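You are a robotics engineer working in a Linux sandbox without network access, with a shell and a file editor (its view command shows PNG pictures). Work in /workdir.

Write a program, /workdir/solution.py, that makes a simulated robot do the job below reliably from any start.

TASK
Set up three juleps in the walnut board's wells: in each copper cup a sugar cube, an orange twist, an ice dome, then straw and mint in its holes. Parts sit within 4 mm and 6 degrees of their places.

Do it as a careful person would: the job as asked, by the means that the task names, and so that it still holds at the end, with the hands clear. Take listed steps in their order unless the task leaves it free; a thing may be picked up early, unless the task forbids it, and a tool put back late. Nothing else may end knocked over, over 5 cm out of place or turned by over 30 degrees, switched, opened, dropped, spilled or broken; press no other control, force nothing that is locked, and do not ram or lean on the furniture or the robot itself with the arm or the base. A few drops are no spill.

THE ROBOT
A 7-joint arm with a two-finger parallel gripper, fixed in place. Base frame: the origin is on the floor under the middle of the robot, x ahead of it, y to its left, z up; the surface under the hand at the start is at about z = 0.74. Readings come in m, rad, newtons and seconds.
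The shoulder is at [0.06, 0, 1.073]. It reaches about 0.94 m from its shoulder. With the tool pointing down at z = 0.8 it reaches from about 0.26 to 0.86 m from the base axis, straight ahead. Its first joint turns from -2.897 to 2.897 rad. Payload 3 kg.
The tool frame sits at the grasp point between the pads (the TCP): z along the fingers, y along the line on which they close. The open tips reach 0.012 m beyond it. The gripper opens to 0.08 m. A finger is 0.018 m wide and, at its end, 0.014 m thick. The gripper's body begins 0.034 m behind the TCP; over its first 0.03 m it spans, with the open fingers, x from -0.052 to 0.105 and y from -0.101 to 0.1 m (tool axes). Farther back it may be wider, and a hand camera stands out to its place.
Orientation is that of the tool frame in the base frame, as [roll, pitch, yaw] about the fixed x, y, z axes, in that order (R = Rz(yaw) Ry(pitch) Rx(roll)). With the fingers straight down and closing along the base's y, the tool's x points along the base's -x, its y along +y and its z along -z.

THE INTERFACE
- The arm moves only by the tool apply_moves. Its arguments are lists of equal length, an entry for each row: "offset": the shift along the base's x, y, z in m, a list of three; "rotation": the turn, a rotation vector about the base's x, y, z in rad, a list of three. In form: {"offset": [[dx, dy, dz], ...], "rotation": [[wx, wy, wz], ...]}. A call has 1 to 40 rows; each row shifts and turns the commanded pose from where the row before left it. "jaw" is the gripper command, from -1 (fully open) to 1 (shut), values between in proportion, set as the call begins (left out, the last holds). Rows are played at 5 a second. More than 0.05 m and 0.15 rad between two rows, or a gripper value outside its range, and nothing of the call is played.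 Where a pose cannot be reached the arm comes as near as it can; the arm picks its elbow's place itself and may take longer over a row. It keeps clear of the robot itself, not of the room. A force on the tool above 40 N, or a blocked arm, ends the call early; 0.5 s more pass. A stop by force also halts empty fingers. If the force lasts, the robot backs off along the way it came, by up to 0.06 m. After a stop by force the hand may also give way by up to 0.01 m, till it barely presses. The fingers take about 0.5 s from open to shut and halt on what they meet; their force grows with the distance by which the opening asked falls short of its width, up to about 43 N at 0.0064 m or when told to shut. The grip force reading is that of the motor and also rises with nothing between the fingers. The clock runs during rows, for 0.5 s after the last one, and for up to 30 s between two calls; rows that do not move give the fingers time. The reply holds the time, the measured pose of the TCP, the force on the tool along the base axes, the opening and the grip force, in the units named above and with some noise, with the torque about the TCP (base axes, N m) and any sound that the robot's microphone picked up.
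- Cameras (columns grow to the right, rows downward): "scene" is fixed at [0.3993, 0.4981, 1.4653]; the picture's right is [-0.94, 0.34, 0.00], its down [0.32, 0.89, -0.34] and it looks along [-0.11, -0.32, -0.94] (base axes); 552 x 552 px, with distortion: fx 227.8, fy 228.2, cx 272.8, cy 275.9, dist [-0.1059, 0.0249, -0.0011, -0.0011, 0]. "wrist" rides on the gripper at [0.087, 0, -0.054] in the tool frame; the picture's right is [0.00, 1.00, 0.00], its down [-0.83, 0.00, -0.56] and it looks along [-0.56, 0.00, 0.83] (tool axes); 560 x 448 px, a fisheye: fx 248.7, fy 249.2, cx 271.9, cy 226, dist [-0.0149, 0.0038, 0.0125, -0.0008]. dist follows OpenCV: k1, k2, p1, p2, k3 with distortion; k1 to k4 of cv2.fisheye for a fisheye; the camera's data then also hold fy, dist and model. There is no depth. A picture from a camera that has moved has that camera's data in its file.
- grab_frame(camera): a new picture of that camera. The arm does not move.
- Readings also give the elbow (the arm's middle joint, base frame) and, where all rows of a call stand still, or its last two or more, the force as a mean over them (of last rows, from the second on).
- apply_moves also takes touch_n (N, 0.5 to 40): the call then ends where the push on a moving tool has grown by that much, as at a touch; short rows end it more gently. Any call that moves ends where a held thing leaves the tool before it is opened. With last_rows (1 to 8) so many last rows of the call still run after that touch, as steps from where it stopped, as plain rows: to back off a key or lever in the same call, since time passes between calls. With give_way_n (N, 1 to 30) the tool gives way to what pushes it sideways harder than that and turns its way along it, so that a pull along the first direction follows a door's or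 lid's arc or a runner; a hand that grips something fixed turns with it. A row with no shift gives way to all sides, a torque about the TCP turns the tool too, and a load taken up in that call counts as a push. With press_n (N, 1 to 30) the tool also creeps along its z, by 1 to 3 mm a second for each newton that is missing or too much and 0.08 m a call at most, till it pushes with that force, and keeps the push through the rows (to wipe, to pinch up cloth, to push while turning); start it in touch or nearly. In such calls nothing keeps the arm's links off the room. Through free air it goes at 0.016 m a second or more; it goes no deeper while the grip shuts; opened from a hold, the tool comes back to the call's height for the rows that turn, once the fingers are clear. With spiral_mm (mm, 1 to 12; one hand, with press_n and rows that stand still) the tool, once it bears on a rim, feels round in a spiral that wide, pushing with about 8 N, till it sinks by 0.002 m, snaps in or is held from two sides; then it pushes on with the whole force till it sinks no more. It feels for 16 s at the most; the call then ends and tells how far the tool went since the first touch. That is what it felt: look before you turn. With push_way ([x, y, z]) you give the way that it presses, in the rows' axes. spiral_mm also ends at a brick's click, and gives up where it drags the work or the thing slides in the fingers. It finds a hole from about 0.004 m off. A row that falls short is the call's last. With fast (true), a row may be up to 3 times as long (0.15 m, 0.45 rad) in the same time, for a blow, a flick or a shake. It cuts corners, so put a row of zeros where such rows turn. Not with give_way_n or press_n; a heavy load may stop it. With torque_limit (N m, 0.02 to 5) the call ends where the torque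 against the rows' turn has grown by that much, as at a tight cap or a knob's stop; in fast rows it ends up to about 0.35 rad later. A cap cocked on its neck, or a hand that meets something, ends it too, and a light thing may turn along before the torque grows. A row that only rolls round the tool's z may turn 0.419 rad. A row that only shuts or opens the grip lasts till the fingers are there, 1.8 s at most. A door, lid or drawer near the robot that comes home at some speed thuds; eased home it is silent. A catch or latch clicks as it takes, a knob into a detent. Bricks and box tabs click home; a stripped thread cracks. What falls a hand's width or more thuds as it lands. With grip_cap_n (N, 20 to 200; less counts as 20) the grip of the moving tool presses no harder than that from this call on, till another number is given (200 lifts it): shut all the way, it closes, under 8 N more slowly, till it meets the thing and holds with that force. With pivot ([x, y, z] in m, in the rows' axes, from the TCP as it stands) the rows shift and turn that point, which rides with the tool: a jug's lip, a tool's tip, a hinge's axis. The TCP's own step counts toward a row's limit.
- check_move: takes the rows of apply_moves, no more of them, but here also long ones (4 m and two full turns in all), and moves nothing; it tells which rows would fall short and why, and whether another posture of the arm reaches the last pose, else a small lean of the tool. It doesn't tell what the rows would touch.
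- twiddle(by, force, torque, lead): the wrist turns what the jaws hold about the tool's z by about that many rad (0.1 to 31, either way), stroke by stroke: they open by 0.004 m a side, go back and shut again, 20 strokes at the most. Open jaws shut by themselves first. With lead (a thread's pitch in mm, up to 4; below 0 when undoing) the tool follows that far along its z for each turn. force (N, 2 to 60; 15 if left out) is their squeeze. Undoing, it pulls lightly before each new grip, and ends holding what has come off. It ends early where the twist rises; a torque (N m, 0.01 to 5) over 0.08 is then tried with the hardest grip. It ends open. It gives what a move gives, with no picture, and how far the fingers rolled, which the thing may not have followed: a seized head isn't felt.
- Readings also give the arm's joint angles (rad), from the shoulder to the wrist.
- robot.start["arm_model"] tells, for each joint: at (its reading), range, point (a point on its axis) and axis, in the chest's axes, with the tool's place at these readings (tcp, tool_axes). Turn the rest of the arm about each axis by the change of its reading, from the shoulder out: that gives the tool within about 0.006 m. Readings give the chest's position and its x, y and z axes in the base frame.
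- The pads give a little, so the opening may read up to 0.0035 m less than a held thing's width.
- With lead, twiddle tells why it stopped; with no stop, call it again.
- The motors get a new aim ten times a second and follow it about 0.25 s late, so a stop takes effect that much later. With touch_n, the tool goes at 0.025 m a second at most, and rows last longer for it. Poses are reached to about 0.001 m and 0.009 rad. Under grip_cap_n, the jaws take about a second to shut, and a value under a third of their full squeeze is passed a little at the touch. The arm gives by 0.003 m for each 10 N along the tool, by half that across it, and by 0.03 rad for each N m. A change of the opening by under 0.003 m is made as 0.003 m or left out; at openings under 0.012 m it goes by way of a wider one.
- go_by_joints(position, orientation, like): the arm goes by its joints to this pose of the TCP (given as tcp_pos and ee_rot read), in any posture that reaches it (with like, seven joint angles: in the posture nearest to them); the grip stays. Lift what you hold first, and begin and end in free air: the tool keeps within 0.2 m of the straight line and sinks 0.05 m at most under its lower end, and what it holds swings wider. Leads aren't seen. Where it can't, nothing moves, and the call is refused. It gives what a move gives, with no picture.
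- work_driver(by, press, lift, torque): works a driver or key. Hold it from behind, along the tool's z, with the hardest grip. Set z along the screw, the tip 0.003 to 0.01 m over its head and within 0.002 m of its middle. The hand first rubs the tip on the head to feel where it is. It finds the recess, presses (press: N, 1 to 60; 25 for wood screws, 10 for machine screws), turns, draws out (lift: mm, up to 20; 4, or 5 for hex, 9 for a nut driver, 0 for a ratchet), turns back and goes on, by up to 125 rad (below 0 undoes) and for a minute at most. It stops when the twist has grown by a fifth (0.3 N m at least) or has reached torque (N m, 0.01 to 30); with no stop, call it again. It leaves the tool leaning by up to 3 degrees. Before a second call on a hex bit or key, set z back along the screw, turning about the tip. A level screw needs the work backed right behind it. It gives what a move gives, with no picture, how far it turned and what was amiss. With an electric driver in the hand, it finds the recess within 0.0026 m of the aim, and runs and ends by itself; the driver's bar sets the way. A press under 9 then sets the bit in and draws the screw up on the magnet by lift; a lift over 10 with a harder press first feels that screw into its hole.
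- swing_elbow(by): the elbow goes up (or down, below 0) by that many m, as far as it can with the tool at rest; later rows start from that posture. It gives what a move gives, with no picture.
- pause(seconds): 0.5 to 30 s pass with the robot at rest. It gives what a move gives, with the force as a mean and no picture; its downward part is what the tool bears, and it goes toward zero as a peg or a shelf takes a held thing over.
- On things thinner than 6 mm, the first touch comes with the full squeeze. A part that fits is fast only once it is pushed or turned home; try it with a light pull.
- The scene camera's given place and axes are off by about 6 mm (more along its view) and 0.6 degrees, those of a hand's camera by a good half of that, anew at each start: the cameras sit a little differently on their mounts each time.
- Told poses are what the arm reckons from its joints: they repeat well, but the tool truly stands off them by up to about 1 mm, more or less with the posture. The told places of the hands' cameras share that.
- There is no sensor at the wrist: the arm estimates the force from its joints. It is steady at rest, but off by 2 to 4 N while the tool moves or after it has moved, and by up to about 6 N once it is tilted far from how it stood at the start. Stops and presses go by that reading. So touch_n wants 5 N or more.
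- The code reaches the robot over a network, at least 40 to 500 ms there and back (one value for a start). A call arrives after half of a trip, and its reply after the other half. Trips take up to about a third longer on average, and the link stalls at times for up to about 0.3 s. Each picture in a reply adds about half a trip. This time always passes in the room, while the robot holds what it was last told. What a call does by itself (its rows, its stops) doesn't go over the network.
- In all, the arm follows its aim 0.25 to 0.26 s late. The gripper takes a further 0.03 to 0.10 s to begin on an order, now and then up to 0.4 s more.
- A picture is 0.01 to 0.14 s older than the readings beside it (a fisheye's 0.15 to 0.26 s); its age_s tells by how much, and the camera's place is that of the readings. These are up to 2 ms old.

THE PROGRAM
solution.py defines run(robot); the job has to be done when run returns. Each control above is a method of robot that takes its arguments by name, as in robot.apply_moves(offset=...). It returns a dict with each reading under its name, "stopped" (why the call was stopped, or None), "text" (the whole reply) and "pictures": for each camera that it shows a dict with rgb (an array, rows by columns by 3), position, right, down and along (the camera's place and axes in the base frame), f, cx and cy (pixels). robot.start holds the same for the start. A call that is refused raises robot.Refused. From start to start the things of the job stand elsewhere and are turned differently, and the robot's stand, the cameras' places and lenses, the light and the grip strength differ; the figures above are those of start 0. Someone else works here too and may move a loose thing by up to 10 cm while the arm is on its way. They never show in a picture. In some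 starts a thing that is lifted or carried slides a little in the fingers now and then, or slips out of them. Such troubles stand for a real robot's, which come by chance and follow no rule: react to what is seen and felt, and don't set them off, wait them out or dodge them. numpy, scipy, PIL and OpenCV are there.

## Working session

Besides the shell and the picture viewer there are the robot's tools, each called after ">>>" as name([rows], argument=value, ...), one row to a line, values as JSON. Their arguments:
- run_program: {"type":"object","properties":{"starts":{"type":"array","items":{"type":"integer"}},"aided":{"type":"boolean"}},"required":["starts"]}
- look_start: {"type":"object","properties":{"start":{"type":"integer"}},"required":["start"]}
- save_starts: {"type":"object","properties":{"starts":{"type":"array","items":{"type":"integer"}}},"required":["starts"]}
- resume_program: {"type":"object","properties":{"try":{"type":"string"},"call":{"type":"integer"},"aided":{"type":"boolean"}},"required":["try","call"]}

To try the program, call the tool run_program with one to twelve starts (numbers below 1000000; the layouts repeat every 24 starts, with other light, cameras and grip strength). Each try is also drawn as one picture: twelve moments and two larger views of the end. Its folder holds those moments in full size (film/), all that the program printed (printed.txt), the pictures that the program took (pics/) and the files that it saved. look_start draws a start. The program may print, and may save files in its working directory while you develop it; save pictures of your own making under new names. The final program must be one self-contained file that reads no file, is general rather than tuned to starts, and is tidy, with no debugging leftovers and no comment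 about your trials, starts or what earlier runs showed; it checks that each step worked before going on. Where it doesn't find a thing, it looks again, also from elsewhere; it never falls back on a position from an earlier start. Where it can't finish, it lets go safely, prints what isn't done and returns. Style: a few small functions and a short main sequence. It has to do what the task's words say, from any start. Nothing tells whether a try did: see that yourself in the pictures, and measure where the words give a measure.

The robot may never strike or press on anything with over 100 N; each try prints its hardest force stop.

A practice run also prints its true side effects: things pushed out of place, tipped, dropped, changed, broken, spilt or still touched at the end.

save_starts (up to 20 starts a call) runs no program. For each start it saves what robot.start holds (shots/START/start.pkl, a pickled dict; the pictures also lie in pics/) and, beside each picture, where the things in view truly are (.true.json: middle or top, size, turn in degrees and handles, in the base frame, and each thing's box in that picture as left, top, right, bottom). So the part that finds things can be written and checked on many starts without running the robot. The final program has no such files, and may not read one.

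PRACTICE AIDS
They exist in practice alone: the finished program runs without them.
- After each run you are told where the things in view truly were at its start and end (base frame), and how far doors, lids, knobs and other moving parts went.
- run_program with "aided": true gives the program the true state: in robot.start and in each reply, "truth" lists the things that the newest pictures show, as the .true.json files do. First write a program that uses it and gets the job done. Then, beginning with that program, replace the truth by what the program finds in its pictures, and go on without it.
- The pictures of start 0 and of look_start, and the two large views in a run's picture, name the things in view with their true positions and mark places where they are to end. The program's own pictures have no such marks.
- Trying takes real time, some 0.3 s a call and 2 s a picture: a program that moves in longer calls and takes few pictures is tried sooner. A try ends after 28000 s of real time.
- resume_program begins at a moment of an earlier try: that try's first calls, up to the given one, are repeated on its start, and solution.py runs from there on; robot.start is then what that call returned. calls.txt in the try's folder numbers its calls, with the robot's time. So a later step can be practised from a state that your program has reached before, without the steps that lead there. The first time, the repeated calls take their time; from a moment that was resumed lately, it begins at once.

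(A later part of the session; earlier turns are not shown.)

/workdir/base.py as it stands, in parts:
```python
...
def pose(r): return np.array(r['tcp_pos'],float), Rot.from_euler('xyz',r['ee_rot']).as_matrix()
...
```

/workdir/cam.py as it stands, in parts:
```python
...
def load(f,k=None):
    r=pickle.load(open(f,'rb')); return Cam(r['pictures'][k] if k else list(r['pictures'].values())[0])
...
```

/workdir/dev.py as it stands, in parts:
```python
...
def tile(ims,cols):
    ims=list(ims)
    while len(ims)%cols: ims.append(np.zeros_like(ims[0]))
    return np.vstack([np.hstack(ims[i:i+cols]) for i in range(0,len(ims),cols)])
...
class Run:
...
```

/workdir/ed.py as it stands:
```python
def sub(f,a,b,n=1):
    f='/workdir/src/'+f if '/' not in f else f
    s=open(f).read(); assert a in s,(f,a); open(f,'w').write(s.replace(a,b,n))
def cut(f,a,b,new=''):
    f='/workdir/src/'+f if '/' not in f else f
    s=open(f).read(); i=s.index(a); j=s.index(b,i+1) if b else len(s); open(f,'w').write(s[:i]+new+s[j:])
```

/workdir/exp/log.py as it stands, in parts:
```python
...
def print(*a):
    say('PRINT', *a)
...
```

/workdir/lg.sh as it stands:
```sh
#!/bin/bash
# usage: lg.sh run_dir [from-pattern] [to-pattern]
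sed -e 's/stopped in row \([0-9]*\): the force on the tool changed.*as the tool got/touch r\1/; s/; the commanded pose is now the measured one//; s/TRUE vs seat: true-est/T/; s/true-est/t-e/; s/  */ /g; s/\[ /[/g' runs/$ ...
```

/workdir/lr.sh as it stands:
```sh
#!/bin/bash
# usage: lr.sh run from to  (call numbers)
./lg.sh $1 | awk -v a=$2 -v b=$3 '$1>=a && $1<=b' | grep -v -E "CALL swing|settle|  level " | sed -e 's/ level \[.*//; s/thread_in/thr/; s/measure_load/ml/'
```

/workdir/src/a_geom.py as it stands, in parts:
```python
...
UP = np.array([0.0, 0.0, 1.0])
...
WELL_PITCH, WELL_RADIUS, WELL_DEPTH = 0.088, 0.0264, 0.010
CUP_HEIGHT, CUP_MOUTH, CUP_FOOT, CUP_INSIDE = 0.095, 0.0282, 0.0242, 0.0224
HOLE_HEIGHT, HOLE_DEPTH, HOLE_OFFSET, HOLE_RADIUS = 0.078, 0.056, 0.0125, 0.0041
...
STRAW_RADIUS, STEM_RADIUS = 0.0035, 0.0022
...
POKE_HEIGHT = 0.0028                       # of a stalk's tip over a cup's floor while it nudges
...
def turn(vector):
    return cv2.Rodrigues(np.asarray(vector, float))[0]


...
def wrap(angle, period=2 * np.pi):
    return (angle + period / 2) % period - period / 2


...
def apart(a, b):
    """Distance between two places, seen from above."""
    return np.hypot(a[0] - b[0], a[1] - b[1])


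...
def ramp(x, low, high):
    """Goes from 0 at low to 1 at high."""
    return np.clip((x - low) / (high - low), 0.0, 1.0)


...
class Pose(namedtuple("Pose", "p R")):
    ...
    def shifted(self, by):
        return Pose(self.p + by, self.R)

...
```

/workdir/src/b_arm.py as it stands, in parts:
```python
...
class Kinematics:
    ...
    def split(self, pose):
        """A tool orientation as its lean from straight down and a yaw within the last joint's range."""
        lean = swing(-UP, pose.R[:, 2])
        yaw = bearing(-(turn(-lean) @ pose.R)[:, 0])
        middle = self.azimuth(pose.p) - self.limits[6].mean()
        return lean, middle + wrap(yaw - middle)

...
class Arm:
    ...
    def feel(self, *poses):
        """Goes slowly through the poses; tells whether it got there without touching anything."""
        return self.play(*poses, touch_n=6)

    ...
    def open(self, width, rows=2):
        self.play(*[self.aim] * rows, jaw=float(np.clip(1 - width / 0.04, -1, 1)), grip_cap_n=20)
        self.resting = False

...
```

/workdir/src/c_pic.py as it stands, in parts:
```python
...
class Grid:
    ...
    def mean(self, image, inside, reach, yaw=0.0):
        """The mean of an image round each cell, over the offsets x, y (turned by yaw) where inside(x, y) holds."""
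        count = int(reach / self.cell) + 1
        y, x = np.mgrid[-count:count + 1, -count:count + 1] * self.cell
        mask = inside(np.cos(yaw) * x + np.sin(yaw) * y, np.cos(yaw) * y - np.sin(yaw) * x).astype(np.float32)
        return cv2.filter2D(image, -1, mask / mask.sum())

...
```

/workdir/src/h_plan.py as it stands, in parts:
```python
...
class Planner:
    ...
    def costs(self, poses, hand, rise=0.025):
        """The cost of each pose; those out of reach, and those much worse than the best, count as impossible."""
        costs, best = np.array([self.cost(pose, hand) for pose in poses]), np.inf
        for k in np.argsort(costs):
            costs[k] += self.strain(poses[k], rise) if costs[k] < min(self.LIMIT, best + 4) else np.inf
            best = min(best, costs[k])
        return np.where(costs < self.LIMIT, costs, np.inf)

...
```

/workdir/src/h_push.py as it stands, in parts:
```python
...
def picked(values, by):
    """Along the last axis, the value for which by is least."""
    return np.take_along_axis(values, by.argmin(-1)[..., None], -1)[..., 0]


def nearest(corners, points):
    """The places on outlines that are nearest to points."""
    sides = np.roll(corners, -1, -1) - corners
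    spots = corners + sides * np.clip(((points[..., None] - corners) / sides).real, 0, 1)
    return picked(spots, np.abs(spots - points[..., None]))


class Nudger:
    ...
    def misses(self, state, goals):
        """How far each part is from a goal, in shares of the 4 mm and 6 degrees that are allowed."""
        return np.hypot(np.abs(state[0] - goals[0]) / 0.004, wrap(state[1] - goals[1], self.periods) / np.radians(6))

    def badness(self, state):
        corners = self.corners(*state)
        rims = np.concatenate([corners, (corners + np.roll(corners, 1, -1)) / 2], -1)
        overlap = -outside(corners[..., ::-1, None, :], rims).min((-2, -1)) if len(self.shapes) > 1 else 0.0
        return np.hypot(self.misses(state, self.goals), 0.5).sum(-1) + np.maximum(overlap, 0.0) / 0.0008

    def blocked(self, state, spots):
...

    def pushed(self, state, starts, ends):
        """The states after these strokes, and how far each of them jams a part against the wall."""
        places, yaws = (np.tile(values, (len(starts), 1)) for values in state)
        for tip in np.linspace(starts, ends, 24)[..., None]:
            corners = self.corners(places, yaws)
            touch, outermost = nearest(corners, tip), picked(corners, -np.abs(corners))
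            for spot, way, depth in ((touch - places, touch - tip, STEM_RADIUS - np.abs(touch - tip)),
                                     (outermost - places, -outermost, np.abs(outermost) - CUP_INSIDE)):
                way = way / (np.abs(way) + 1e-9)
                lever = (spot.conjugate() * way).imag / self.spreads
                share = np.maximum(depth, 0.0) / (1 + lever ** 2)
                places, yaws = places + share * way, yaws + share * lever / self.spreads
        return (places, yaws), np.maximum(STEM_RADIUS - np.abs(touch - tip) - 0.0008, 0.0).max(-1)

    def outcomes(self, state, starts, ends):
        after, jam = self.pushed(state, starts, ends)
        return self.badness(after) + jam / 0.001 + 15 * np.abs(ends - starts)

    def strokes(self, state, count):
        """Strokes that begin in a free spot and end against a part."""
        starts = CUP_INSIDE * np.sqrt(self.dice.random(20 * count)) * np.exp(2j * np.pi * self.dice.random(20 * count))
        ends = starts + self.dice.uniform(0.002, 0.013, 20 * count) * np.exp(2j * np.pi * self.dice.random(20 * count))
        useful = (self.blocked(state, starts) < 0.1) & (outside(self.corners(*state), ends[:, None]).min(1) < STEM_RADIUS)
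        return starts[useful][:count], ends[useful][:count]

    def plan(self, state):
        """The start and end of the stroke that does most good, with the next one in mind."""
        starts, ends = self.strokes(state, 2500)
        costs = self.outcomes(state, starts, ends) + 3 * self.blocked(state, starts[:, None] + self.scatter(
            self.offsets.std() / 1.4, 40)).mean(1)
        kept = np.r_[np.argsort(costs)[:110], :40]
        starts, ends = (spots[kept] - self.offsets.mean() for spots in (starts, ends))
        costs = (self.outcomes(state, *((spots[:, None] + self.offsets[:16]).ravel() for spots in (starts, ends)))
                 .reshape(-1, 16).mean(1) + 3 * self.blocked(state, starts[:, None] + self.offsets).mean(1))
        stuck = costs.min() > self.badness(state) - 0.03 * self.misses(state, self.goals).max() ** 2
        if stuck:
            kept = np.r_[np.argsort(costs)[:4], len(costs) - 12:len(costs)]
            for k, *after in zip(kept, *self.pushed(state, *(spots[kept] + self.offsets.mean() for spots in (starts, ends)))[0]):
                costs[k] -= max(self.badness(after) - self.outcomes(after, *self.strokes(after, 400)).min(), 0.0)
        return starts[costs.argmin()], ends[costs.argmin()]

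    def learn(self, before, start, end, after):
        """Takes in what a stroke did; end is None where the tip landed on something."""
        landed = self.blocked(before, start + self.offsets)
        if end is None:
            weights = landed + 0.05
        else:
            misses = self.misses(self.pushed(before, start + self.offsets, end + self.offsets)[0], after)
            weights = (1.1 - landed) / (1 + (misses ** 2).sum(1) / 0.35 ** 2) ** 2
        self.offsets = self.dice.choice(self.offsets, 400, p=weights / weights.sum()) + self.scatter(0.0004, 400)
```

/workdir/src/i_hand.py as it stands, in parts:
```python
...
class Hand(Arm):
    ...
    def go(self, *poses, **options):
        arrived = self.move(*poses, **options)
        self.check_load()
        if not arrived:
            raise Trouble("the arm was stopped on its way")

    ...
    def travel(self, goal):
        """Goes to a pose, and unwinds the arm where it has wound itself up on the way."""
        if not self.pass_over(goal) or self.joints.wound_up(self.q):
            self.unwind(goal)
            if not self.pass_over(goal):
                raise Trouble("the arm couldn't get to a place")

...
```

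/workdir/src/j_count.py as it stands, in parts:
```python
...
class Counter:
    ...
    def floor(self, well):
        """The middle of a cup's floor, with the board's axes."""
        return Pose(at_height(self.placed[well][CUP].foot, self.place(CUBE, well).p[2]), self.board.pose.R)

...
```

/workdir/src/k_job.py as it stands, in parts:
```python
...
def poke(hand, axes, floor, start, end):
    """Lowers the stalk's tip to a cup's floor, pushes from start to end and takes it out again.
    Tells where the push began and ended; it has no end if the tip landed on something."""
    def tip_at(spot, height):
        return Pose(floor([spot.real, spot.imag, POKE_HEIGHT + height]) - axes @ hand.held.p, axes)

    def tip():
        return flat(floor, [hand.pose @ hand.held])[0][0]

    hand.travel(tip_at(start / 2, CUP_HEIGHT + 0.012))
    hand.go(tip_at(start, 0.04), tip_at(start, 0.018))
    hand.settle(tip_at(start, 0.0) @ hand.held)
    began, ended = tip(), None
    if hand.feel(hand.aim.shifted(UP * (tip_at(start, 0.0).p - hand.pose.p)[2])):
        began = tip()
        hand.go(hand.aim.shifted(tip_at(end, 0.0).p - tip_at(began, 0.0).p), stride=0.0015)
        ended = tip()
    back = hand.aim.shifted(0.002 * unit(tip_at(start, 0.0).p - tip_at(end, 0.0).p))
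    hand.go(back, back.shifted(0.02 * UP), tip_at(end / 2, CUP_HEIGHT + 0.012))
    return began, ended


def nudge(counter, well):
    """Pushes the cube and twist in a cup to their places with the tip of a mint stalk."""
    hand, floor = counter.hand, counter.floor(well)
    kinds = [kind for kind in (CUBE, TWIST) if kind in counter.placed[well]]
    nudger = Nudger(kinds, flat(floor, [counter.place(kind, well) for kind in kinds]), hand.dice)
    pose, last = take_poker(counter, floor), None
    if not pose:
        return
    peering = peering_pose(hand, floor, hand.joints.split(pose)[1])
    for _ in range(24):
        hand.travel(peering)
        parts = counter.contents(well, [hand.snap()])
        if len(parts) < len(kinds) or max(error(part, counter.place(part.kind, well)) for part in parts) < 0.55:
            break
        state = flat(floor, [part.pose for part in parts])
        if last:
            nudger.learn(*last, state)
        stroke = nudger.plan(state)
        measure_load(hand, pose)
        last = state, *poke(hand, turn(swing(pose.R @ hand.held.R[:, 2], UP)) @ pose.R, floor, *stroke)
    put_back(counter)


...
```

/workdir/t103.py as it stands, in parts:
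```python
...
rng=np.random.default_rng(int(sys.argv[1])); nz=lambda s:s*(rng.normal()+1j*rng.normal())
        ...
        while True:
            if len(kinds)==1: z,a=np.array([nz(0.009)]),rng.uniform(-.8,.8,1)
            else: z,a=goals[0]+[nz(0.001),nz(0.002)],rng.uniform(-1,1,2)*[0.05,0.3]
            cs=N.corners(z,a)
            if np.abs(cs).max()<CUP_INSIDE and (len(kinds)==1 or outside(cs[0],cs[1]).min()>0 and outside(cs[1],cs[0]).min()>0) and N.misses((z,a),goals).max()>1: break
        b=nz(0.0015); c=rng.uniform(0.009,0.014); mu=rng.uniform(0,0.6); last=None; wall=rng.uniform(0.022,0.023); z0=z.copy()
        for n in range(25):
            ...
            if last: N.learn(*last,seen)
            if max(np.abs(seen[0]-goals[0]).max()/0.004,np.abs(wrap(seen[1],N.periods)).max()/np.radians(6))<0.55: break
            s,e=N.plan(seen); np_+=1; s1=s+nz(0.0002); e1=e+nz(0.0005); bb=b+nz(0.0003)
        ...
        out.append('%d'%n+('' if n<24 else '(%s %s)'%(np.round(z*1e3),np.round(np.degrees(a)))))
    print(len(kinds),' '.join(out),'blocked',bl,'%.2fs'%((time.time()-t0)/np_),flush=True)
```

View /workdir/v/a.png

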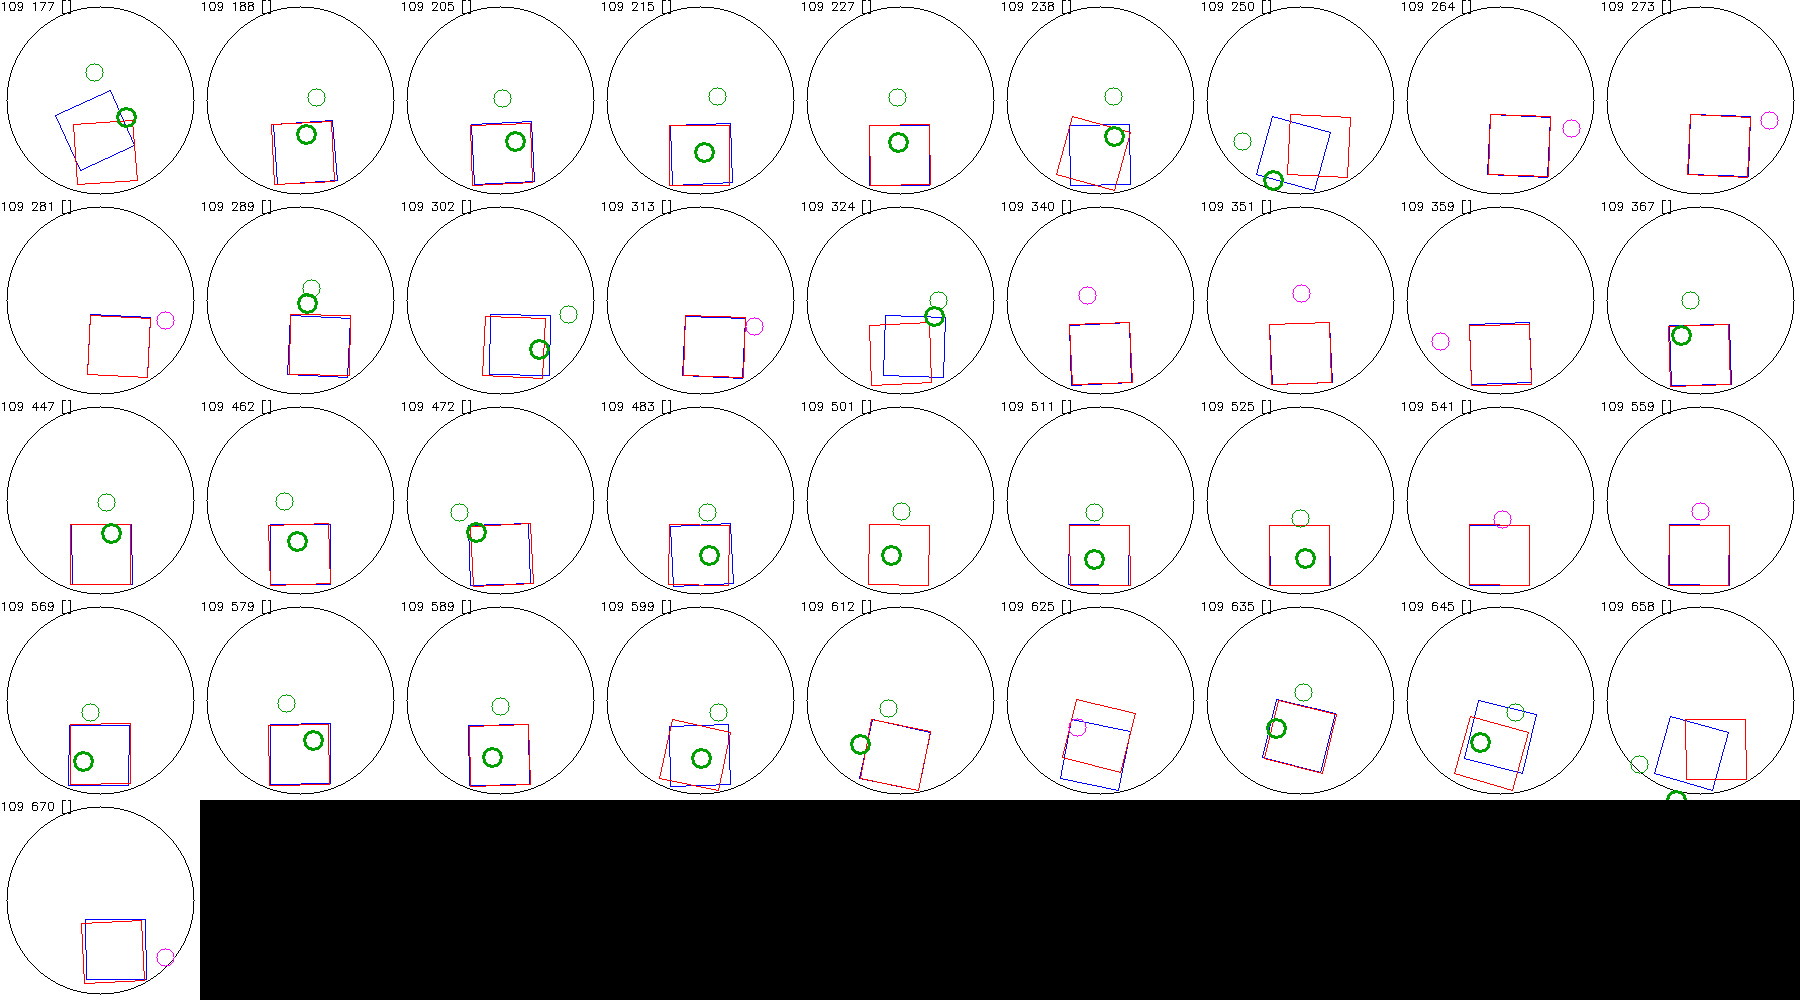

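```bash
cd /workdir && sed -n 1,22p t102.py; ./lg.sh 050_start109 | grep "held nudge/meas" | head -5;  ./lg.sh 050_start104 | grep "held nudge/meas" | head -3; ./lg.sh 050_start100 | grep "held nudge/meas" | head -3
```

```text
from t100 import *
def sim2(corners,z,a,s,e,c,mu,rad,wall,others=()):
    n=int(abs(e-s)/0.0002)+1; ed=np.roll(corners,-1)-corners
    def shove(z,a,arm,f,nrm,depth):
        w=(arm.conjugate()*f).imag/c/c; k=depth/max(((f+1j*w*arm)/nrm).real,0.2); return z+k*f*np.exp(1j*a),a+k*w
    for t in s+(e-s)*np.arange(n+1)/n:
      for _ in range(2):
        p=(t-z)*np.exp(-1j*a)
        u=np.clip(((p-corners)/ed).real,0,1); q=corners+u*ed; k=np.abs(p-q).argmin(); d=abs(p-q[k])
        if d<rad:
            nrm=(q[k]-p)/d; v=(e-s)/abs(e-s)*np.exp(-1j*a); arm=q[k]
            rate=(arm.conjugate()*v).imag/(c*c+abs(arm)**2); f=v-1j*rate*arm
            f=nrm*np.exp(1j*np.clip(np.angle(f/nrm),-np.arctan(mu),np.arctan(mu))); z,a=shove(z,a,arm,f,nrm,rad-d)
        cs=z+np.exp(1j*a)*corners; m=np.abs(cs).argmax()
        if abs(cs[m])>wall: nrm=-cs[m]/abs(cs[m])*np.exp(-1j*a); z,a=shove(z,a,corners[m],nrm,nrm,abs(cs[m])-wall)
    return z,a
if __name__=='__main__':
  P=[p for s,g in groups(['049_start100']) for p in g if p['n']==TWIST.name]
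  def f(x):
    cs=0.001*np.array([x[4]+7.5j,-x[4]+7.5j,-x[5]-7.5j,x[5]-7.5j]); b=(x[0]+1j*x[1])*1e-3; out=[]
    for p in P:
        z,a=sim2(cs,*p['before'][p['n']],p['ps']+b,p['e']+b,x[2]*1e-3,abs(x[3]),0.0022,x[6]*1e-3); z1,a1=p['after'][p['n']]
179  held nudge/measure_load off [0.3 0.6 -0.1] tilt 0/0 yaw -0 w 30.0 f 15.0 level [7.1 -1.2]
190  held nudge/measure_load off [1. -0.1 -0.7] tilt 0/0 yaw -0 w 30.0 f 15.2 level [-2.4 -1.1]
207  held nudge/measure_load off [0.9 0.8 0.3] tilt 2/0 yaw -0 w 30.0 f 14.3 level [-0.2 3.4]
217  held nudge/measure_load off [2. 1.8 -0.6] tilt 5/2 yaw -1 w 29.8 f 14.7 level [-23.6 -21. ]
229  held nudge/measure_load off [1.3 4. 1.6] tilt 8/4 yaw -0 w 30.0 f 14.9 level [-40.7 -60.7]
223  held nudge/measure_load off [2.4 -0.1 2.1] tilt 2/0 yaw 0 w 29.0 f 14.8 level [-1.3 1.1]
307  held nudge/measure_load off [2. 1.4 1.4] tilt 1/0 yaw -0 w 29.8 f 16.6 level [-3.3 4. ]
317  held nudge/measure_load off [1.8 0.5 2.2] tilt 1/1 yaw -0 w 29.8 f 16.8 level [0.6 17.3]
224  held nudge/measure_load off [0.8 -2.3 0.9] tilt 1/0 yaw 5 w 29.1 f 15.9 level [-0.4 2.1]
237  held nudge/measure_load off [1.7 -1.9 1. ] tilt 2/1 yaw 5 w 29.1 f 15.6 level [15.4 10.9]
314  held nudge/measure_load off [0.5 -2. 1.3] tilt 1/0 yaw 6 w 29.1 f 15.9 level [3.8 -1.5]
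```

```bash
cd /workdir && cat > e1.py <<'P'
from ed import *
cut('h_push.py','    def pushed(','    def outcomes','''    def pushed(self, state, starts, ends):
        """The states after these strokes, and how much of each is left when it jams a part against the wall."""
        places, yaws = (np.tile(values, (len(starts), 1)) for values in state)
        tips, steps = starts, (ends - starts) / 24
        for _ in range(24):
            corners = self.corners(places, yaws)
            touch, outermost = nearest(corners, tips[:, None]), picked(corners, -np.abs(corners))
            gap = touch - tips[:, None]
            for spot, way, depth in ((touch - places, gap, STEM_RADIUS - np.abs(gap)),
                                     (outermost - places, -outermost, np.abs(outermost) - CUP_INSIDE)):
                way = way / (np.abs(way) + 1e-9)
                lever = (spot.conjugate() * way).imag / self.spreads
                share = np.maximum(depth, 0.0) / (1 + lever ** 2)
                places, yaws = places + share * way, yaws + share * lever / self.spreads
            tips = tips + steps * (np.abs(gap).min(1) > 0.001)
        return (places, yaws), np.abs(ends - tips)

''')
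sub('h_push.py','''        return np.hypot(self.misses(state, self.goals), 0.5).sum(-1) + np.maximum(overlap, 0.0) / 0.0008
''','''        cornered = 2.5 * ramp(np.abs(state[0]), 0.0102, 0.0135)
        return (np.hypot(self.misses(state, self.goals), 0.5) + cornered).sum(-1) + np.maximum(overlap, 0.0) / 0.0008
''')
sub('a_geom.py','0.0242, 0.0224','0.0242, 0.022')
sub('/workdir/t102.py','''    return z,a
''','''      if d<rad*0.4: JAM.append(abs(e-t)); break
    return z,a
JAM=[]
''')
sub('/workdir/t103.py','wall=rng.uniform(0.022,0.023)','wall=rng.uniform(0.0216,0.0226)')
sub('/workdir/t103.py',"'blocked',bl,","'blocked',bl,'jams',sum(j>0.002 for j in JAM),")
sub('/workdir/t103.py',"if len(kinds)==1: z,a=np.array([nz(0.009)]),rng.uniform(-.8,.8,1)","if len(kinds)==1: z,a=(np.array([nz(0.009)]),rng.uniform(-.8,.8,1)) if k>3 else (np.array([-0.0128j+nz(0.0005)]),rng.uniform(-.1,.1,1))")
sub('/workdir/t103.py',"max()>1: break","max()>0.9: break")
P
python3 e1.py; (python3 t103.py 0 & python3 t103.py 1; wait)
```

```text
1 3 6 7 10 20 2 2 6 3 4 3 2 1 4 4 3 blocked 1 jams 0 0.07s
1 9 4 3 24([3.-12.j] [-3.]) 3 6 4 5 3 3 2 2 24([-0.-12.j] [-3.]) 6 3 2 blocked 1 jams 0 0.06s
2 2 11 3 2 2 2 3 5 1 2 7 1 1 2 4 1 blocked 0 jams 0 0.12s
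2 1 1 1 24([1.-11.j 1.+11.j] [ 0. -3.]) 2 5 1 4 3 3 4 1 4 1 3 1 blocked 0 jams 0 0.13s
```

```bash
cd /workdir && cat > e1.py <<'P'
from ed import *
cut('h_push.py','        stuck = costs.min()','    def learn','''        if costs.min() > self.badness(state) - 0.03 * self.misses(state, self.goals).max() ** 2:
            afters = self.pushed(state, starts + self.offsets.mean(), ends + self.offsets.mean())[0]
            costs[self.misses(afters, state).max(1) < 0.6] += 3.0
            for k in np.r_[np.argsort(costs)[:6], len(costs) - 12:len(costs)]:
                after = afters[0][k], afters[1][k]
                costs[k] -= max(self.badness(after) - self.outcomes(after, *self.strokes(after, 400)).min(), 0.0)
        return starts[costs.argmin()], ends[costs.argmin()]

''')
sub('k_job.py','''    for _ in range(24):
        hand.travel(peering)''','''    for allowed in np.linspace(0.5, 0.9, 24):
        hand.travel(peering)''')
sub('k_job.py','for part in parts) < 0.55:','for part in parts) < allowed:')
cut('k_job.py','    began, ended = tip(), None','    back = hand.aim','''    began, ended = tip(), None
    if not hand.feel(hand.aim.shifted(UP * (tip_at(start, 0.0).p - hand.pose.p)[2])):
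        sunk = (hand.pose @ hand.held).p[2] - floor.p[2]
        if sunk < 0.007:
            hand.held = hand.held.shifted(-sunk * hand.held.R[:, 2])
            hand.go(hand.aim.shifted(POKE_HEIGHT * UP))
    if (hand.pose @ hand.held).p[2] - floor.p[2] < 0.007:
        began = tip()
        hand.go(hand.aim.shifted(tip_at(end, 0.0).p - tip_at(began, 0.0).p), stride=0.0015)
        ended = tip()
''')
sub('/workdir/t103.py','<0.55: break','<0.5+0.017*n: break')
P
python3 e1.py; (python3 t103.py 0 & python3 t103.py 1; wait); (python3 t103.py 2 & python3 t103.py 3; wait)
```

```text
1 9 7 7 8 3 3 8 1 6 4 3 3 3 3 1 2 blocked 0 jams 0 0.07s
1 7 3 13 3 7 4 4 2 5 4 4 10 3 4 4 3 blocked 1 jams 0 0.06s
2 1 2 4 4 3 2 3 2 2 3 18 3 4 2 5 5 blocked 1 jams 0 0.12s
2 2 11 3 2 2 4 22 2 5 3 3 3 2 4 2 1 blocked 0 jams 0 0.12s
1 2 9 7 15 3 3 6 4 4 4 16 4 5 1 4 4 blocked 2 jams 0 0.06s
1 16 6 11 13 5 4 6 3 6 5 3 10 3 24([-0.-13.j] [-2.]) 3 5 blocked 3 jams 0 0.06s
2 1 1 1 2 3 6 2 1 5 2 1 6 1 4 1 12 blocked 2 jams 0 0.14s
2 4 1 3 5 2 6 5 6 2 2 4 2 2 3 2 3 blocked 0 jams 0 0.13s
```

```bash
cd /workdir && ./lr.sh 050_start104 247 284; for d in runs/0[34]*_start*/ runs/050*; do f=$d/log.txt; [ -f $f ] && grep -q "orange twist" $f && echo -n "$(basename $d) "; done; echo; ls t*.py | wc -l; ls exp
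```

```text
247  see sugar cube q 0.90 t-e [-0.1 -0.1 -0.5] yaw 0 tilt 0 err [0. 0.4] 2.9 lens [-5.3 -0.5 148. ]
247  RESULT True
247  plan [566.9 -165.5 751. ] 3.7 tilt 0.00
247  plan [613.2 -167.4 751. ] 3.0 tilt 0.00
247  plan [660. -168.6 751. ] 3.3 tilt 0.00
254  close t-e [-0.7 -1.3 0. ] yaw 0 tilt 0
268  held fetch off [-2.2 -0.3 -0.2] tilt 0/0 yaw 0 w 14.4 f 18.7
270  held drop_in off [-2.2 0.7 3.5] tilt 27/0 yaw 0 w 13.1 f 9.9
274  held drop_in off [-1.8 -0.3 3.8] tilt 27/0 yaw 0 w 13.1 f 9.9
276  FIT orange twist 2
283  see sugar cube q 1.00 t-e [0.1 -0.7 -0.5] yaw 0 tilt 0 err [-0. -0.] 1.8 lens [-4.4 -0.5 147.4]
283  see orange twist q 0.76 t-e [1.7 -0.8 0. ] yaw 1 tilt 60 err [1.3 -2.9] 1.1 lens [-4.4 -0.5 147.4]
283  poker [768.8 192.7 749.7] inf
283  poker [766.7 -36.4 749.8] inf
283  poker [388.9 -287.3 752.3] 1.2
039_start72 039_start73 039_start74 039_start78 039_start79 039_start81 039_start82 043_start100 043_start101 043_start102 043_start103 043_start104 043_start105 043_start106 043_start107 043_start108 043_start109 043_start110 043_start111 046_start16 046_start17 046_start18 046_start19 046_start20 046_start21 046_start22 046_start23 046_start3 047_start121 047_start128 047_start132 047_start137 047_start142 047_start143 048_start104 048_start110 048_start137 048_start143 049_start100 049_start110 050_start100 050_start104 050_start109 050_start137 
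89
common.py
d1.py
d2.py
e1.py
e2.py
e3.py
e4.py
e5.py
e6.py
e7.py
h.py
l1.py
l2.py
l3.py
log.py
m1.py
m2.py
m3.py
m4.py
m5.py
p1.py
s1.py
s2.py
s3.py
s4.py
s5.py
spiral.py
sv.py
x.py
```

```bash
cd /workdir && cat > t105.py <<'P'
from dev import *
import re
rows=[]
for d in sorted(glob.glob('runs/0[3-9]*_start*/log.pkl')):
    try: L=pickle.load(open(d,'rb'))
    except Exception: continue
    F=L['frames']; name=d.split('/')[1]
    for nm,key in (('orange twist','twist'),('white sugar cube','cube')):
      ld=[i for i,f in enumerate(F) if f.get('load') and key in f['load']]
      ends=[i for i in ld if i+1 not in ld and 'drop_in' in F[i]['tag']]
      for e in ends:
        s=e
        while s-1 in ld: s-=1
        def T(i,p): return min([t for t in F[i]['truth'] if key in t['name']],key=lambda t:np.linalg.norm(t['centre']-p),default=None)
        a,b=T(s,F[s]['p']),T(e,F[e]['p'])
        fin=next((t for i in range(e+1,min(e+400,len(F))) for t in F[i]['truth'] if key in t['name'] and apart(t['centre'],F[e]['p'])<0.03 and t['centre'][2]<0.79),None)
        if a is None or b is None or fin is None: continue
        z=lambda t,i:(t['centre']-F[i]['p'])@F[i]['R'][:,2]*1e3
        rows.append((key,name,F[s]['width']*1e3,F[e]['width']*1e3,a['tilt'],b['tilt'],z(a,s),z(b,e),fin['tilt'],fin['centre'][2],np.degrees(np.arccos(-F[e]['R'][2,2]))))
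for key in('twist','cube'):
  R=[r for r in rows if r[0]==key]; print(key,len(R))
  for r in R:
    if (key=='twist' and r[8]>5) or r[5]>4 or abs(r[2]-r[3])>0.6 or abs(r[7]-r[6])>1.5: print('%s %s w %.1f %.1f tilt %d %d z %.1f %.1f -> %d z %.3f tool %.0f'%r)
P
python3 t105.py
```

```text
twist 68
twist 039_start72 w 14.3 14.3 tilt 0 0 z 9.1 8.6 -> 34 z 0.764 tool 0
twist 039_start74 w 14.6 13.0 tilt 0 31 z 7.0 10.6 -> 120 z 0.763 tool 0
twist 039_start79 w 14.6 14.6 tilt 5 6 z 5.9 6.3 -> 0 z 0.763 tool 0
twist 043_start102 w 14.2 13.1 tilt 0 23 z 8.5 10.0 -> 0 z 0.763 tool 0
twist 043_start103 w 14.6 14.6 tilt 0 0 z 8.8 9.1 -> 90 z 0.768 tool 0
twist 043_start106 w 14.3 14.3 tilt 0 0 z 8.9 9.6 -> 74 z 0.769 tool 0
twist 043_start107 w 14.1 14.1 tilt 0 0 z 7.4 7.2 -> 32 z 0.764 tool 1
twist 043_start108 w 14.4 14.4 tilt 1 0 z 6.5 6.4 -> 60 z 0.763 tool 0
twist 043_start109 w 14.7 14.5 tilt 0 10 z 8.0 7.5 -> 0 z 0.763 tool 0
twist 043_start109 w 14.7 14.7 tilt 0 0 z 6.8 7.5 -> 28 z 0.777 tool 0
twist 043_start111 w 14.4 14.4 tilt 1 1 z 6.8 7.1 -> 90 z 0.768 tool 0
twist 047_start121 w 14.4 14.4 tilt 1 1 z 9.0 8.4 -> 90 z 0.768 tool 0
twist 047_start128 w 14.4 12.7 tilt 2 30 z 11.3 15.1 -> 0 z 0.763 tool 11
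twist 047_start132 w 14.8 14.4 tilt 0 11 z 10.2 10.5 -> 60 z 0.763 tool 0
twist 050_start104 w 14.4 13.1 tilt 0 27 z 7.1 11.1 -> 60 z 0.763 tool 0
cube 71
cube 039_start73 w 14.3 14.3 tilt 0 0 z 9.7 12.0 -> 0 z 0.763 tool 0
cube 039_start81 w 14.5 14.5 tilt 0 0 z 8.7 10.8 -> 0 z 0.763 tool 0
cube 043_start109 w 14.7 14.7 tilt 0 0 z 9.3 11.7 -> 180 z 0.763 tool 1
cube 043_start111 w 14.4 14.4 tilt 0 0 z 9.1 11.8 -> 90 z 0.763 tool 1
cube 047_start132 w 14.4 14.4 tilt 1 0 z 8.9 10.4 -> 90 z 0.763 tool 0
cube 047_start142 w 14.3 14.1 tilt 0 0 z 12.0 14.7 -> 0 z 0.763 tool 0
```

```bash
cd /workdir && cat > t105.py <<'P'
from dev import *
rows=[]
for d in sorted(glob.glob('runs/0[3-9]*_start*/log.pkl')):
    try: L=pickle.load(open(d,'rb'))
    except Exception: continue
    F=L['frames']; name=d.split('/')[1]; key='twist'
    B=next((t for f in F for t in f['truth'] if 'board' in t['name']),None)
    if B is None or 'far' not in L: continue
    by=np.radians(B['yaw']); by=L['far']-np.pi/2+wrap(by-L['far']+np.pi/2,np.pi); R=turn(by*UP)
    ld=[i for i,f in enumerate(F) if f.get('load') and key in f['load']]
    for e in [i for i in ld if i+1 not in ld and 'drop_in' in F[i]['tag']]:
        def near(k,rng,z=1): return next((t for i in rng for t in F[i]['truth'] if k in t['name'] and apart(t['centre'],F[e]['p'])<0.04 and t['centre'][2]<z),None)
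        back=range(e,max(e-60,0),-1); fw=range(e+1,min(e+400,len(F)))
        b,cup,cube,fin,cube2=near(key,[e]),near('cup',back),near('cube',back,0.79),near(key,fw,0.79),near('cube',fw,0.79)
        if None in(b,cup,fin): continue
        X=lambda t:'none' if t is None else '%5.1f %5.1f %4d'%(*((t['centre']-cup['centre'])@R*1e3)[:2],np.degrees(wrap(np.radians(t['yaw'])-by,np.pi/2 if 'cube' in t['name'] else 2*np.pi)))
        print('%-13s'%name,'cube',X(cube or cube2),'| held',X(b),'t%-2d'%b['tilt'],'| end',X(fin),'t%-3d z%d'%(fin['tilt'],fin['centre'][2]*1e3),'<<<' if fin['tilt']>5 else '')
P
python3 t105.py
```

```text
Traceback (most recent call last):
  File "/workdir/t105.py", line 17, in <module>
    print('%-13s'%name,'cube',X(cube or cube2),'| held',X(b),'t%-2d'%b['tilt'],'| end',X(fin),'t%-3d z%d'%(fin['tilt'],fin['centre'][2]*1e3),'<<<' if fin['tilt']>5 else '')
                              ~^^^^^^^^^^^^^^^
  File "/workdir/t105.py", line 16, in <lambda>
    X=lambda t:'none' if t is None else '%5.1f %5.1f %4d'%(*((t['centre']-cup['centre'])@R*1e3)[:2],np.degrees(wrap(np.radians(t['yaw'])-by,np.pi/2 if 'cube' in t['name'] else 2*np.pi)))
                                                              ~~~~~~~~~~~^~~~~~~~~~~~~~
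TypeError: unsupported operand type(s) for -: 'list' and 'list'
```

```bash
cd /workdir && sed -i "s/((t\['centre'\]-cup/((np.array(t['centre'])-cup/" t105.py && python3 t105.py
```

```text
039_start72   cube  -6.4  -4.9    3 | held   1.4   9.9    0 t0  | end   0.0   9.9   -3 t0   z763 
039_start72   cube   0.7  -6.4    0 | held  -2.8   9.9  179 t0  | end  -2.1  10.6 -172 t34  z764 <<<
039_start72   cube none | held  -0.7  10.6    0 t0  | end  -1.4   9.9    0 t0   z763 
039_start73   cube  -0.7  -9.2    0 | held   0.0   9.9    0 t0  | end   0.0   8.5   -4 t0   z763 
039_start73   cube   0.0  -8.5    0 | held   0.0   9.9    0 t0  | end   0.0   9.9    0 t0   z763 
039_start73   cube  -0.7  -9.2    0 | held  -0.7   9.2    0 t0  | end  -0.7   9.2    0 t0   z763 
039_start74   cube  -7.8   0.7  -41 | held   0.7  10.6    0 t31 | end   9.2  -3.5   76 t120 z763 <<<
039_start74   cube   0.7  -9.2    0 | held  -0.0   8.5    0 t0  | end  -0.0   8.5    0 t0   z763 
039_start78   cube  -0.3  -9.0    0 | held  -0.7  10.0   -1 t0  | end  -0.7  10.0    0 t0   z763 
039_start78   cube   0.3  10.0  -19 | held   0.3  10.0   -1 t0  | end  -0.7  10.0   -1 t0   z778 
039_start79   cube  -1.1  -8.0   -1 | held   1.2   9.0    0 t6  | end   0.1   8.0   -3 t0   z763 
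039_start79   cube  -0.1  -8.0    0 | held   0.2  10.0    0 t0  | end   1.2  10.0    0 t0   z763 
039_start81   cube   0.3  -9.0    0 | held   0.7   9.0    0 t0  | end   0.7   9.0    0 t0   z763 
043_start100  cube  -1.3  -9.1    0 | held  -0.7  10.0    0 t0  | end  -1.5   9.3   -3 t0   z763 
043_start100  cube  -0.6  -8.5    0 | held  -0.8   8.6    0 t0  | end  -1.6   7.9    0 t0   z763 
043_start102  cube  -0.3 -10.0    0 | held  -0.7   9.0    0 t0  | end  -0.7   9.0    2 t0   z763 
043_start102  cube  -3.2  -5.9    0 | held  -0.7  10.0    0 t0  | end  -0.7  10.0    1 t0   z763 
043_start102  cube  -0.4 -11.0   -9 | held  -0.7  10.0    0 t23 | end  -0.7   8.0    0 t0   z763 
043_start103  cube   8.0   1.9  -22 | held  -0.9   8.0    0 t0  | end  -8.9   3.2  -11 t90  z768 <<<
043_start103  cube   0.9  -7.0   29 | held   1.2   9.0    0 t0  | end   0.2  10.0    3 t0   z763 
043_start103  cube  -0.1  -8.0    0 | held   0.2  10.0    0 t0  | end   0.2  10.0    0 t0   z763 
043_start104  cube  -0.4  -8.2    0 | held   0.1  10.2    0 t0  | end   0.2   9.2    1 t0   z763 
043_start104  cube  -0.1 -10.2    0 | held   1.0  10.4    0 t0  | end   1.4   8.4    0 t0   z763 
043_start105  cube   1.3  -9.0    0 | held   0.7   9.0    0 t0  | end   0.7   9.0    0 t0   z763 
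043_start105  cube  -2.8  -5.1    0 | held   0.7  10.0    1 t0  | end   0.7   9.0   -2 t0   z763 
043_start105  cube   0.3  -8.0    0 | held  -0.3  10.0    1 t0  | end  -0.3  10.0    1 t0   z763 
043_start106  cube  -1.1  -8.9    0 | held  -1.8  10.3    0 t0  | end  -3.1   7.4    8 t0   z763 
043_start106  cube   3.7 -10.5    8 | held   0.2  10.0    0 t0  | end   0.2  10.0    0 t0   z763 
043_start106  cube   2.7  -2.4  -33 | held   1.2   9.9    0 t0  | end  -0.6  11.2    0 t74  z769 <<<
043_start107  cube   1.3  -7.1    0 | held   3.0  11.3    0 t0  | end   4.3   5.6   -2 t32  z764 <<<
043_start107  cube   2.0  -5.0    3 | held   2.3  10.6    0 t1  | end   5.0   3.4   -8 t0   z763 
043_start108  cube   9.7   4.8   21 | held   1.0   8.5    0 t0  | end   1.0   8.5    0 t0   z778 
043_start108  cube  -0.2  -9.2    0 | held   0.2   9.2    0 t0  | end   0.2   9.2   -4 t0   z763 
043_start108  cube  -0.2  -9.2    0 | held  -0.4   8.5    0 t0  | end  -1.9   8.4    5 t60  z763 <<<
043_start109  cube   0.2  -7.8    0 | held   0.0  10.6    0 t0  | end  -0.2   7.8   -1 t0   z763 
043_start109  cube   0.1  -9.2    0 | held  -0.1   9.2    0 t10 | end  -0.9   7.2    2 t0   z763 
043_start109  cube   3.7   1.9    0 | held  -0.7  10.0    0 t0  | end  -0.6  11.4    0 t28  z777 <<<
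043_start110  cube  -0.1  -8.5    0 | held   0.9  10.6    0 t0  | end   0.9  10.6    0 t0   z763 
043_start110  cube  -0.1  -8.5    0 | held  -1.2   9.9    0 t0  | end  -1.2   9.9    0 t0   z763 
043_start110  cube  -0.2  -9.9    0 | held  -0.5   9.2    0 t0  | end  -0.5   9.2    0 t0   z763 
043_start111  cube   0.9  -8.0    0 | held   0.2  10.0    0 t0  | end   2.2  10.0    0 t0   z763 
043_start111  cube  -6.1  -7.9  -34 | held   1.2   9.0    0 t0  | end   2.2   9.0   -9 t0   z763 
043_start111  cube  10.0   0.8    0 | held  -0.8   9.0    0 t1  | end  -6.9   6.1 -117 t90  z768 <<<
047_start121  cube  -0.7  -9.2    0 | held   0.7   9.2    0 t1  | end   0.7   9.2    0 t0   z763 
047_start121  cube -11.3  -1.4   27 | held   2.1   9.2    0 t1  | end   9.2  -2.1 -106 t90  z768 <<<
047_start128  cube   0.9 -10.0    0 | held   1.2   9.4    0 t0  | end   1.4   8.4   -6 t0   z763 
047_start128  cube   0.5  -8.0    0 | held   1.0  10.4    0 t0  | end   1.0  10.4   -2 t0   z763 
047_start128  cube  -0.4  -8.2    0 | held   0.1  10.2    0 t30 | end   0.6   7.3    0 t0   z763 
047_start132  cube   5.3   7.4   41 | held   1.0   8.5    0 t1  | end   0.3   7.8    0 t0   z778 
047_start132  cube   0.4  -8.5   -1 | held   0.9  10.0    0 t11 | end   1.2   4.3   -4 t60  z763 <<<
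047_start132  cube   0.5  -9.9    9 | held   0.2   9.2    0 t0  | end   0.2   9.2    0 t0   z763 
047_start137  cube   2.0  -9.0    0 | held   1.0   8.0    0 t0  | end   1.0   8.0    0 t0   z763 
047_start137  cube  -0.0  -7.0    0 | held   0.0  10.0    0 t2  | end   0.0  10.0    0 t0   z763 
047_start137  cube   1.0 -10.0    0 | held  -1.0   9.0    0 t0  | end  -1.0   9.0    0 t0   z763 
047_start142  cube   8.9  -4.5  -27 | held   0.4   9.2    0 t3  | end  -2.7   9.7   14 t0   z763 
047_start142  cube  -0.6  -8.2    0 | held   0.2  10.2    0 t0  | end   0.2  10.2    0 t0   z763 
047_start143  cube  -0.3 -10.0    0 | held   0.3   9.0    0 t2  | end   0.3   8.0    0 t0   z763 
047_start143  cube   0.7  -8.0    0 | held  -1.6  10.1    0 t1  | end  -0.7  10.0    2 t0   z763 
047_start143  cube  -0.3  -8.0    0 | held   0.3   9.0    0 t0  | end   0.3   9.0    0 t0   z763 
048_start104  cube  -3.0  -5.7  -15 | held   0.1  10.2    0 t2  | end   1.0  10.4   -8 t0   z763 
048_start110  cube   0.5 -10.6   22 | held   0.2   9.9    0 t0  | end   0.2   9.9    0 t0   z763 
048_start137  cube   1.0  -6.0  -18 | held   1.0   9.0    0 t0  | end  -1.0   8.0  -12 t0   z763 
048_start143  cube  -1.2  -6.0  -19 | held  -0.7   9.0   -1 t0  | end   1.3   9.0  -12 t0   z763 
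049_start100  cube   0.7 -10.0    0 | held   0.8  11.3    0 t0  | end  -0.1   9.2   -3 t0   z763 
049_start110  cube   0.5  -9.2    0 | held  -1.2   9.9    0 t0  | end  -1.2   9.9    0 t0   z763 
050_start100  cube  -0.7  -9.9    0 | held  -1.5   9.3  -12 t1  | end  -0.8   8.6   -5 t0   z763 
050_start104  cube   0.5  -8.0    3 | held   2.0  10.6    9 t27 | end   3.8   6.8    2 t60  z763 <<<
050_start137  cube   1.0  -8.0    3 | held   0.0  10.0  -13 t0  | end   0.0   8.0    0 t0   z763 
```

```bash
cd /workdir && for d in runs/0[2345]*_start*/; do f=$d/log.txt; [ -f $f ] || continue; n=$(grep -c "FIT" $f); s=$(grep -E "PRINT.*slipped" $f | awk '{printf "%s:%s%s ", $1, $5, $6}'); [ $n -ge 4 ] && echo "$(basename $d) fits $n  $s"; done | awk '{printf "%s; ", $0} NR%3==0{print ""}'
```

```text
028_start48 fits 18  1161:strawslipped ; 039_start72 fits 18  ; 039_start73 fits 18  180:coppercup ; 
039_start74 fits 18  ; 039_start78 fits 18  ; 039_start79 fits 18  ; 
039_start81 fits 18  134:coppercup 167:coppercup ; 039_start82 fits 18  ; 043_start100 fits 13  ; 
043_start102 fits 18  ; 043_start103 fits 18  ; 043_start104 fits 18  ; 
043_start105 fits 18  ; 043_start106 fits 16  ; 043_start107 fits 13  478:coppercup ; 
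043_start108 fits 18  ; 043_start109 fits 16  1142:icedome ; 043_start110 fits 18  ; 
043_start111 fits 18  1347:mintstalk ; 047_start121 fits 13  ; 047_start128 fits 18  223:coppercup 1512:mintstalk ; 
047_start132 fits 18  ; 047_start137 fits 18  ; 047_start142 fits 13  136:coppercup ; 
047_start143 fits 18  ; 
```

```bash
cd /workdir && python3 - <<'P'
from dev import *
for n,c0 in (('039_start73',180),('039_start81',134),('039_start81',167),('043_start107',478),('047_start128',223),('047_start142',136),('043_start109',1142),('043_start111',1347),('047_start128',1512),('028_start48',1161)):
    r=Run(n); C=r.L['calls']; g=max(i for i in range(c0) if 'grip' in C[i]['tag'] or 'take' in C[i]['tag'] and C[i-1]['grip_width'] and C[i]['grip_width'] and C[i-1]['grip_width']-C[i]['grip_width']>0.004)
    k=next(i for i in range(c0-3,c0+1) if C[i]['stopped'] or i==c0)
    f=[f for f in r.F if f['call']<c0 and f['load']][-1]; key=f['load'].split()[-1 if 'mint' not in f['load'] else 0]
    after=[(t['centre'],t['tilt']) for f2 in r.F if c0<f2['call']<c0+25 for t in f2['truth'] if key in t['name'] and apart(t['centre'],C[k]['tcp_pos'])<0.15][:1]
    print(n,key,'dt %.1f'%(C[k]['time_s']-C[g]['time_s']),C[k]['tag'],C[k]['tcp_pos'],'w %.1f->%.1f'%(f['width']*1e3,C[k]['grip_width']*1e3),(C[k]['stopped'] or '')[:50],after)
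P
./lr.sh 047_start142 125 165 | head -30
```

```text
039_start73 cup dt 6.6 set_in [0.4084, 0.4523, 0.8749] w 57.0->53.9 stopped in row 10: the held thing left the tool; t [([0.409, 0.453, 0.799], 0)]
135  held fetch off [1.1 -1.2 -0.3] tilt 1/0 yaw 6 w 58.7 f 17.2
136  STOP set_cup/ml stopped in row 6: the held thing left the tool [0.1, 1.7, -1.8] [0.5749, 0.2826, 0.9356]
136  PRINT a copper cup slipped from the fingers
145  about [array([441.9, 283.9, 788.4])]
145  plan [441.9 283.9 788.4] 0.0 tilt 0.00
152  close t-e [-0.6 -0.9 -1.4] yaw -2 tilt 0
163  held fetch off [-0.3 -0.6 1.1] tilt 0/0 yaw -2 w 57.6 f 17.4
165  held set_cup/ml off [-0.2 -0.5 1.1] tilt 0/0 yaw -1 w 57.6 f 16.9
165  fit_cup q 1.00 moved [-0.1 0. 0. ] t-e [0.1 -0.6 -1.1] yaw -1 tilt 0Traceback (most recent call last):
  File "<stdin>", line 5, in <module>
IndexError: list index out of range
```

```bash
cd /workdir && python3 - <<'P'
from dev import *
for n,c0 in (('039_start81',134),('039_start81',167),('043_start107',478),('047_start128',223),('047_start142',136),('043_start109',1142),('043_start111',1347),('047_start128',1512),('028_start48',1161)):
  try:
    r=Run(n); C=r.L['calls']; g=max(i for i in range(c0) if 'grip' in C[i]['tag'] and C[i]['name']!='grab_frame' and 'frame' not in C[i]['tag'])
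    k=c0-1
    f=[f for f in r.F if f['call']<c0 and f['load']][-1]; key=f['load'].split()[-1 if 'mint' not in f['load'] else 0]
    after=[(t['centre'],t['tilt']) for f2 in r.F if c0<f2['call']<c0+45 for t in f2['truth'] if key in t['name'] and apart(t['centre'],C[k]['tcp_pos'])<0.12][:1]
    print(n,key,'dt %.1f'%(C[k]['time_s']-C[g]['time_s']),C[k]['tag'],C[k]['tcp_pos'],'w %.1f->%.1f'%(f['width']*1e3,C[k]['grip_width']*1e3),(C[k]['stopped'] or '')[:50],after)
  except Exception as e: print(n,e)
P
./lr.sh 039_start81 128 175 | head -24; ./lr.sh 043_start107 470 500 | head -12
```

```text
039_start81 list index out of range
039_start81 list index out of range
043_start107 cup dt 5.7 set_in/measure_load [0.2446, 0.4031, 0.8586] w 57.4->54.0 stopped in row 7: the held thing left the tool; th [([0.244, 0.43, 0.787], 0)]
047_start128 cup dt 2.9 fetch/take [0.4152, 0.2035, 0.8552] w 58.7->54.0 stopped in row 3: the held thing left the tool; th [([0.416, 0.204, 0.787], 0)]
047_start142 cup dt 6.0 set_cup/measure_load [0.5749, 0.2826, 0.9356] w 58.7->54.1 stopped in row 6: the held thing left the tool; th [([0.59, 0.357, 0.767], 87)]
043_start109 dome dt 6.9 set_in [0.4386, 0.5735, 0.9218] w 55.9->51.0 stopped in row 4: the held thing left the tool; th []
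043_start111 mint dt 10.2 lay_out/set_down [0.428, -0.2658, 0.8952] w 26.7->25.5 stopped in row 24: the held thing left the tool; t []
047_start128 mint dt 2.8 fetch/take [0.4182, -0.2779, 0.8084] w 26.8->30.7  [([0.42, -0.328, 0.749], 83)]
028_start48 max() iterable argument is empty
134  STOP fetch stopped in row 3: the held thing left the tool [-0.8, 0.4, -2.5] [0.2394, 0.7199, 0.8749]
134  PRINT a copper cup slipped from the fingers
147  plan [71.7 625. 787.4] 0.1 tilt 0.00
147  plan [308.6 775.9 786.4] 0.5 tilt 0.20
157  close t-e [0.3 0.6 -0.9] yaw 2 tilt 0
167  STOP fetch stopped in row 3: the held thing left the tool [-0.8, -0.2, 0.1] [0.072, 0.6247, 0.8718]
167  PRINT a copper cup slipped from the fingers
477  held fetch off [1.3 0.9 -0.6] tilt 0/0 yaw 0 w 57.4 f 18.1
478  STOP set_in/ml stopped in row 7: the held thing left the tool [-1.0, -0.4, -1.2] [0.2446, 0.4031, 0.8586]
478  PRINT a copper cup slipped from the fingers
487  about [array([244.8, 430.6, 786.7])]
487  plan [244.8 430.6 786.7] 0.0 tilt 0.00
494  close t-e [-0.9 -1.1 -0.1] yaw 3 tilt 0
```

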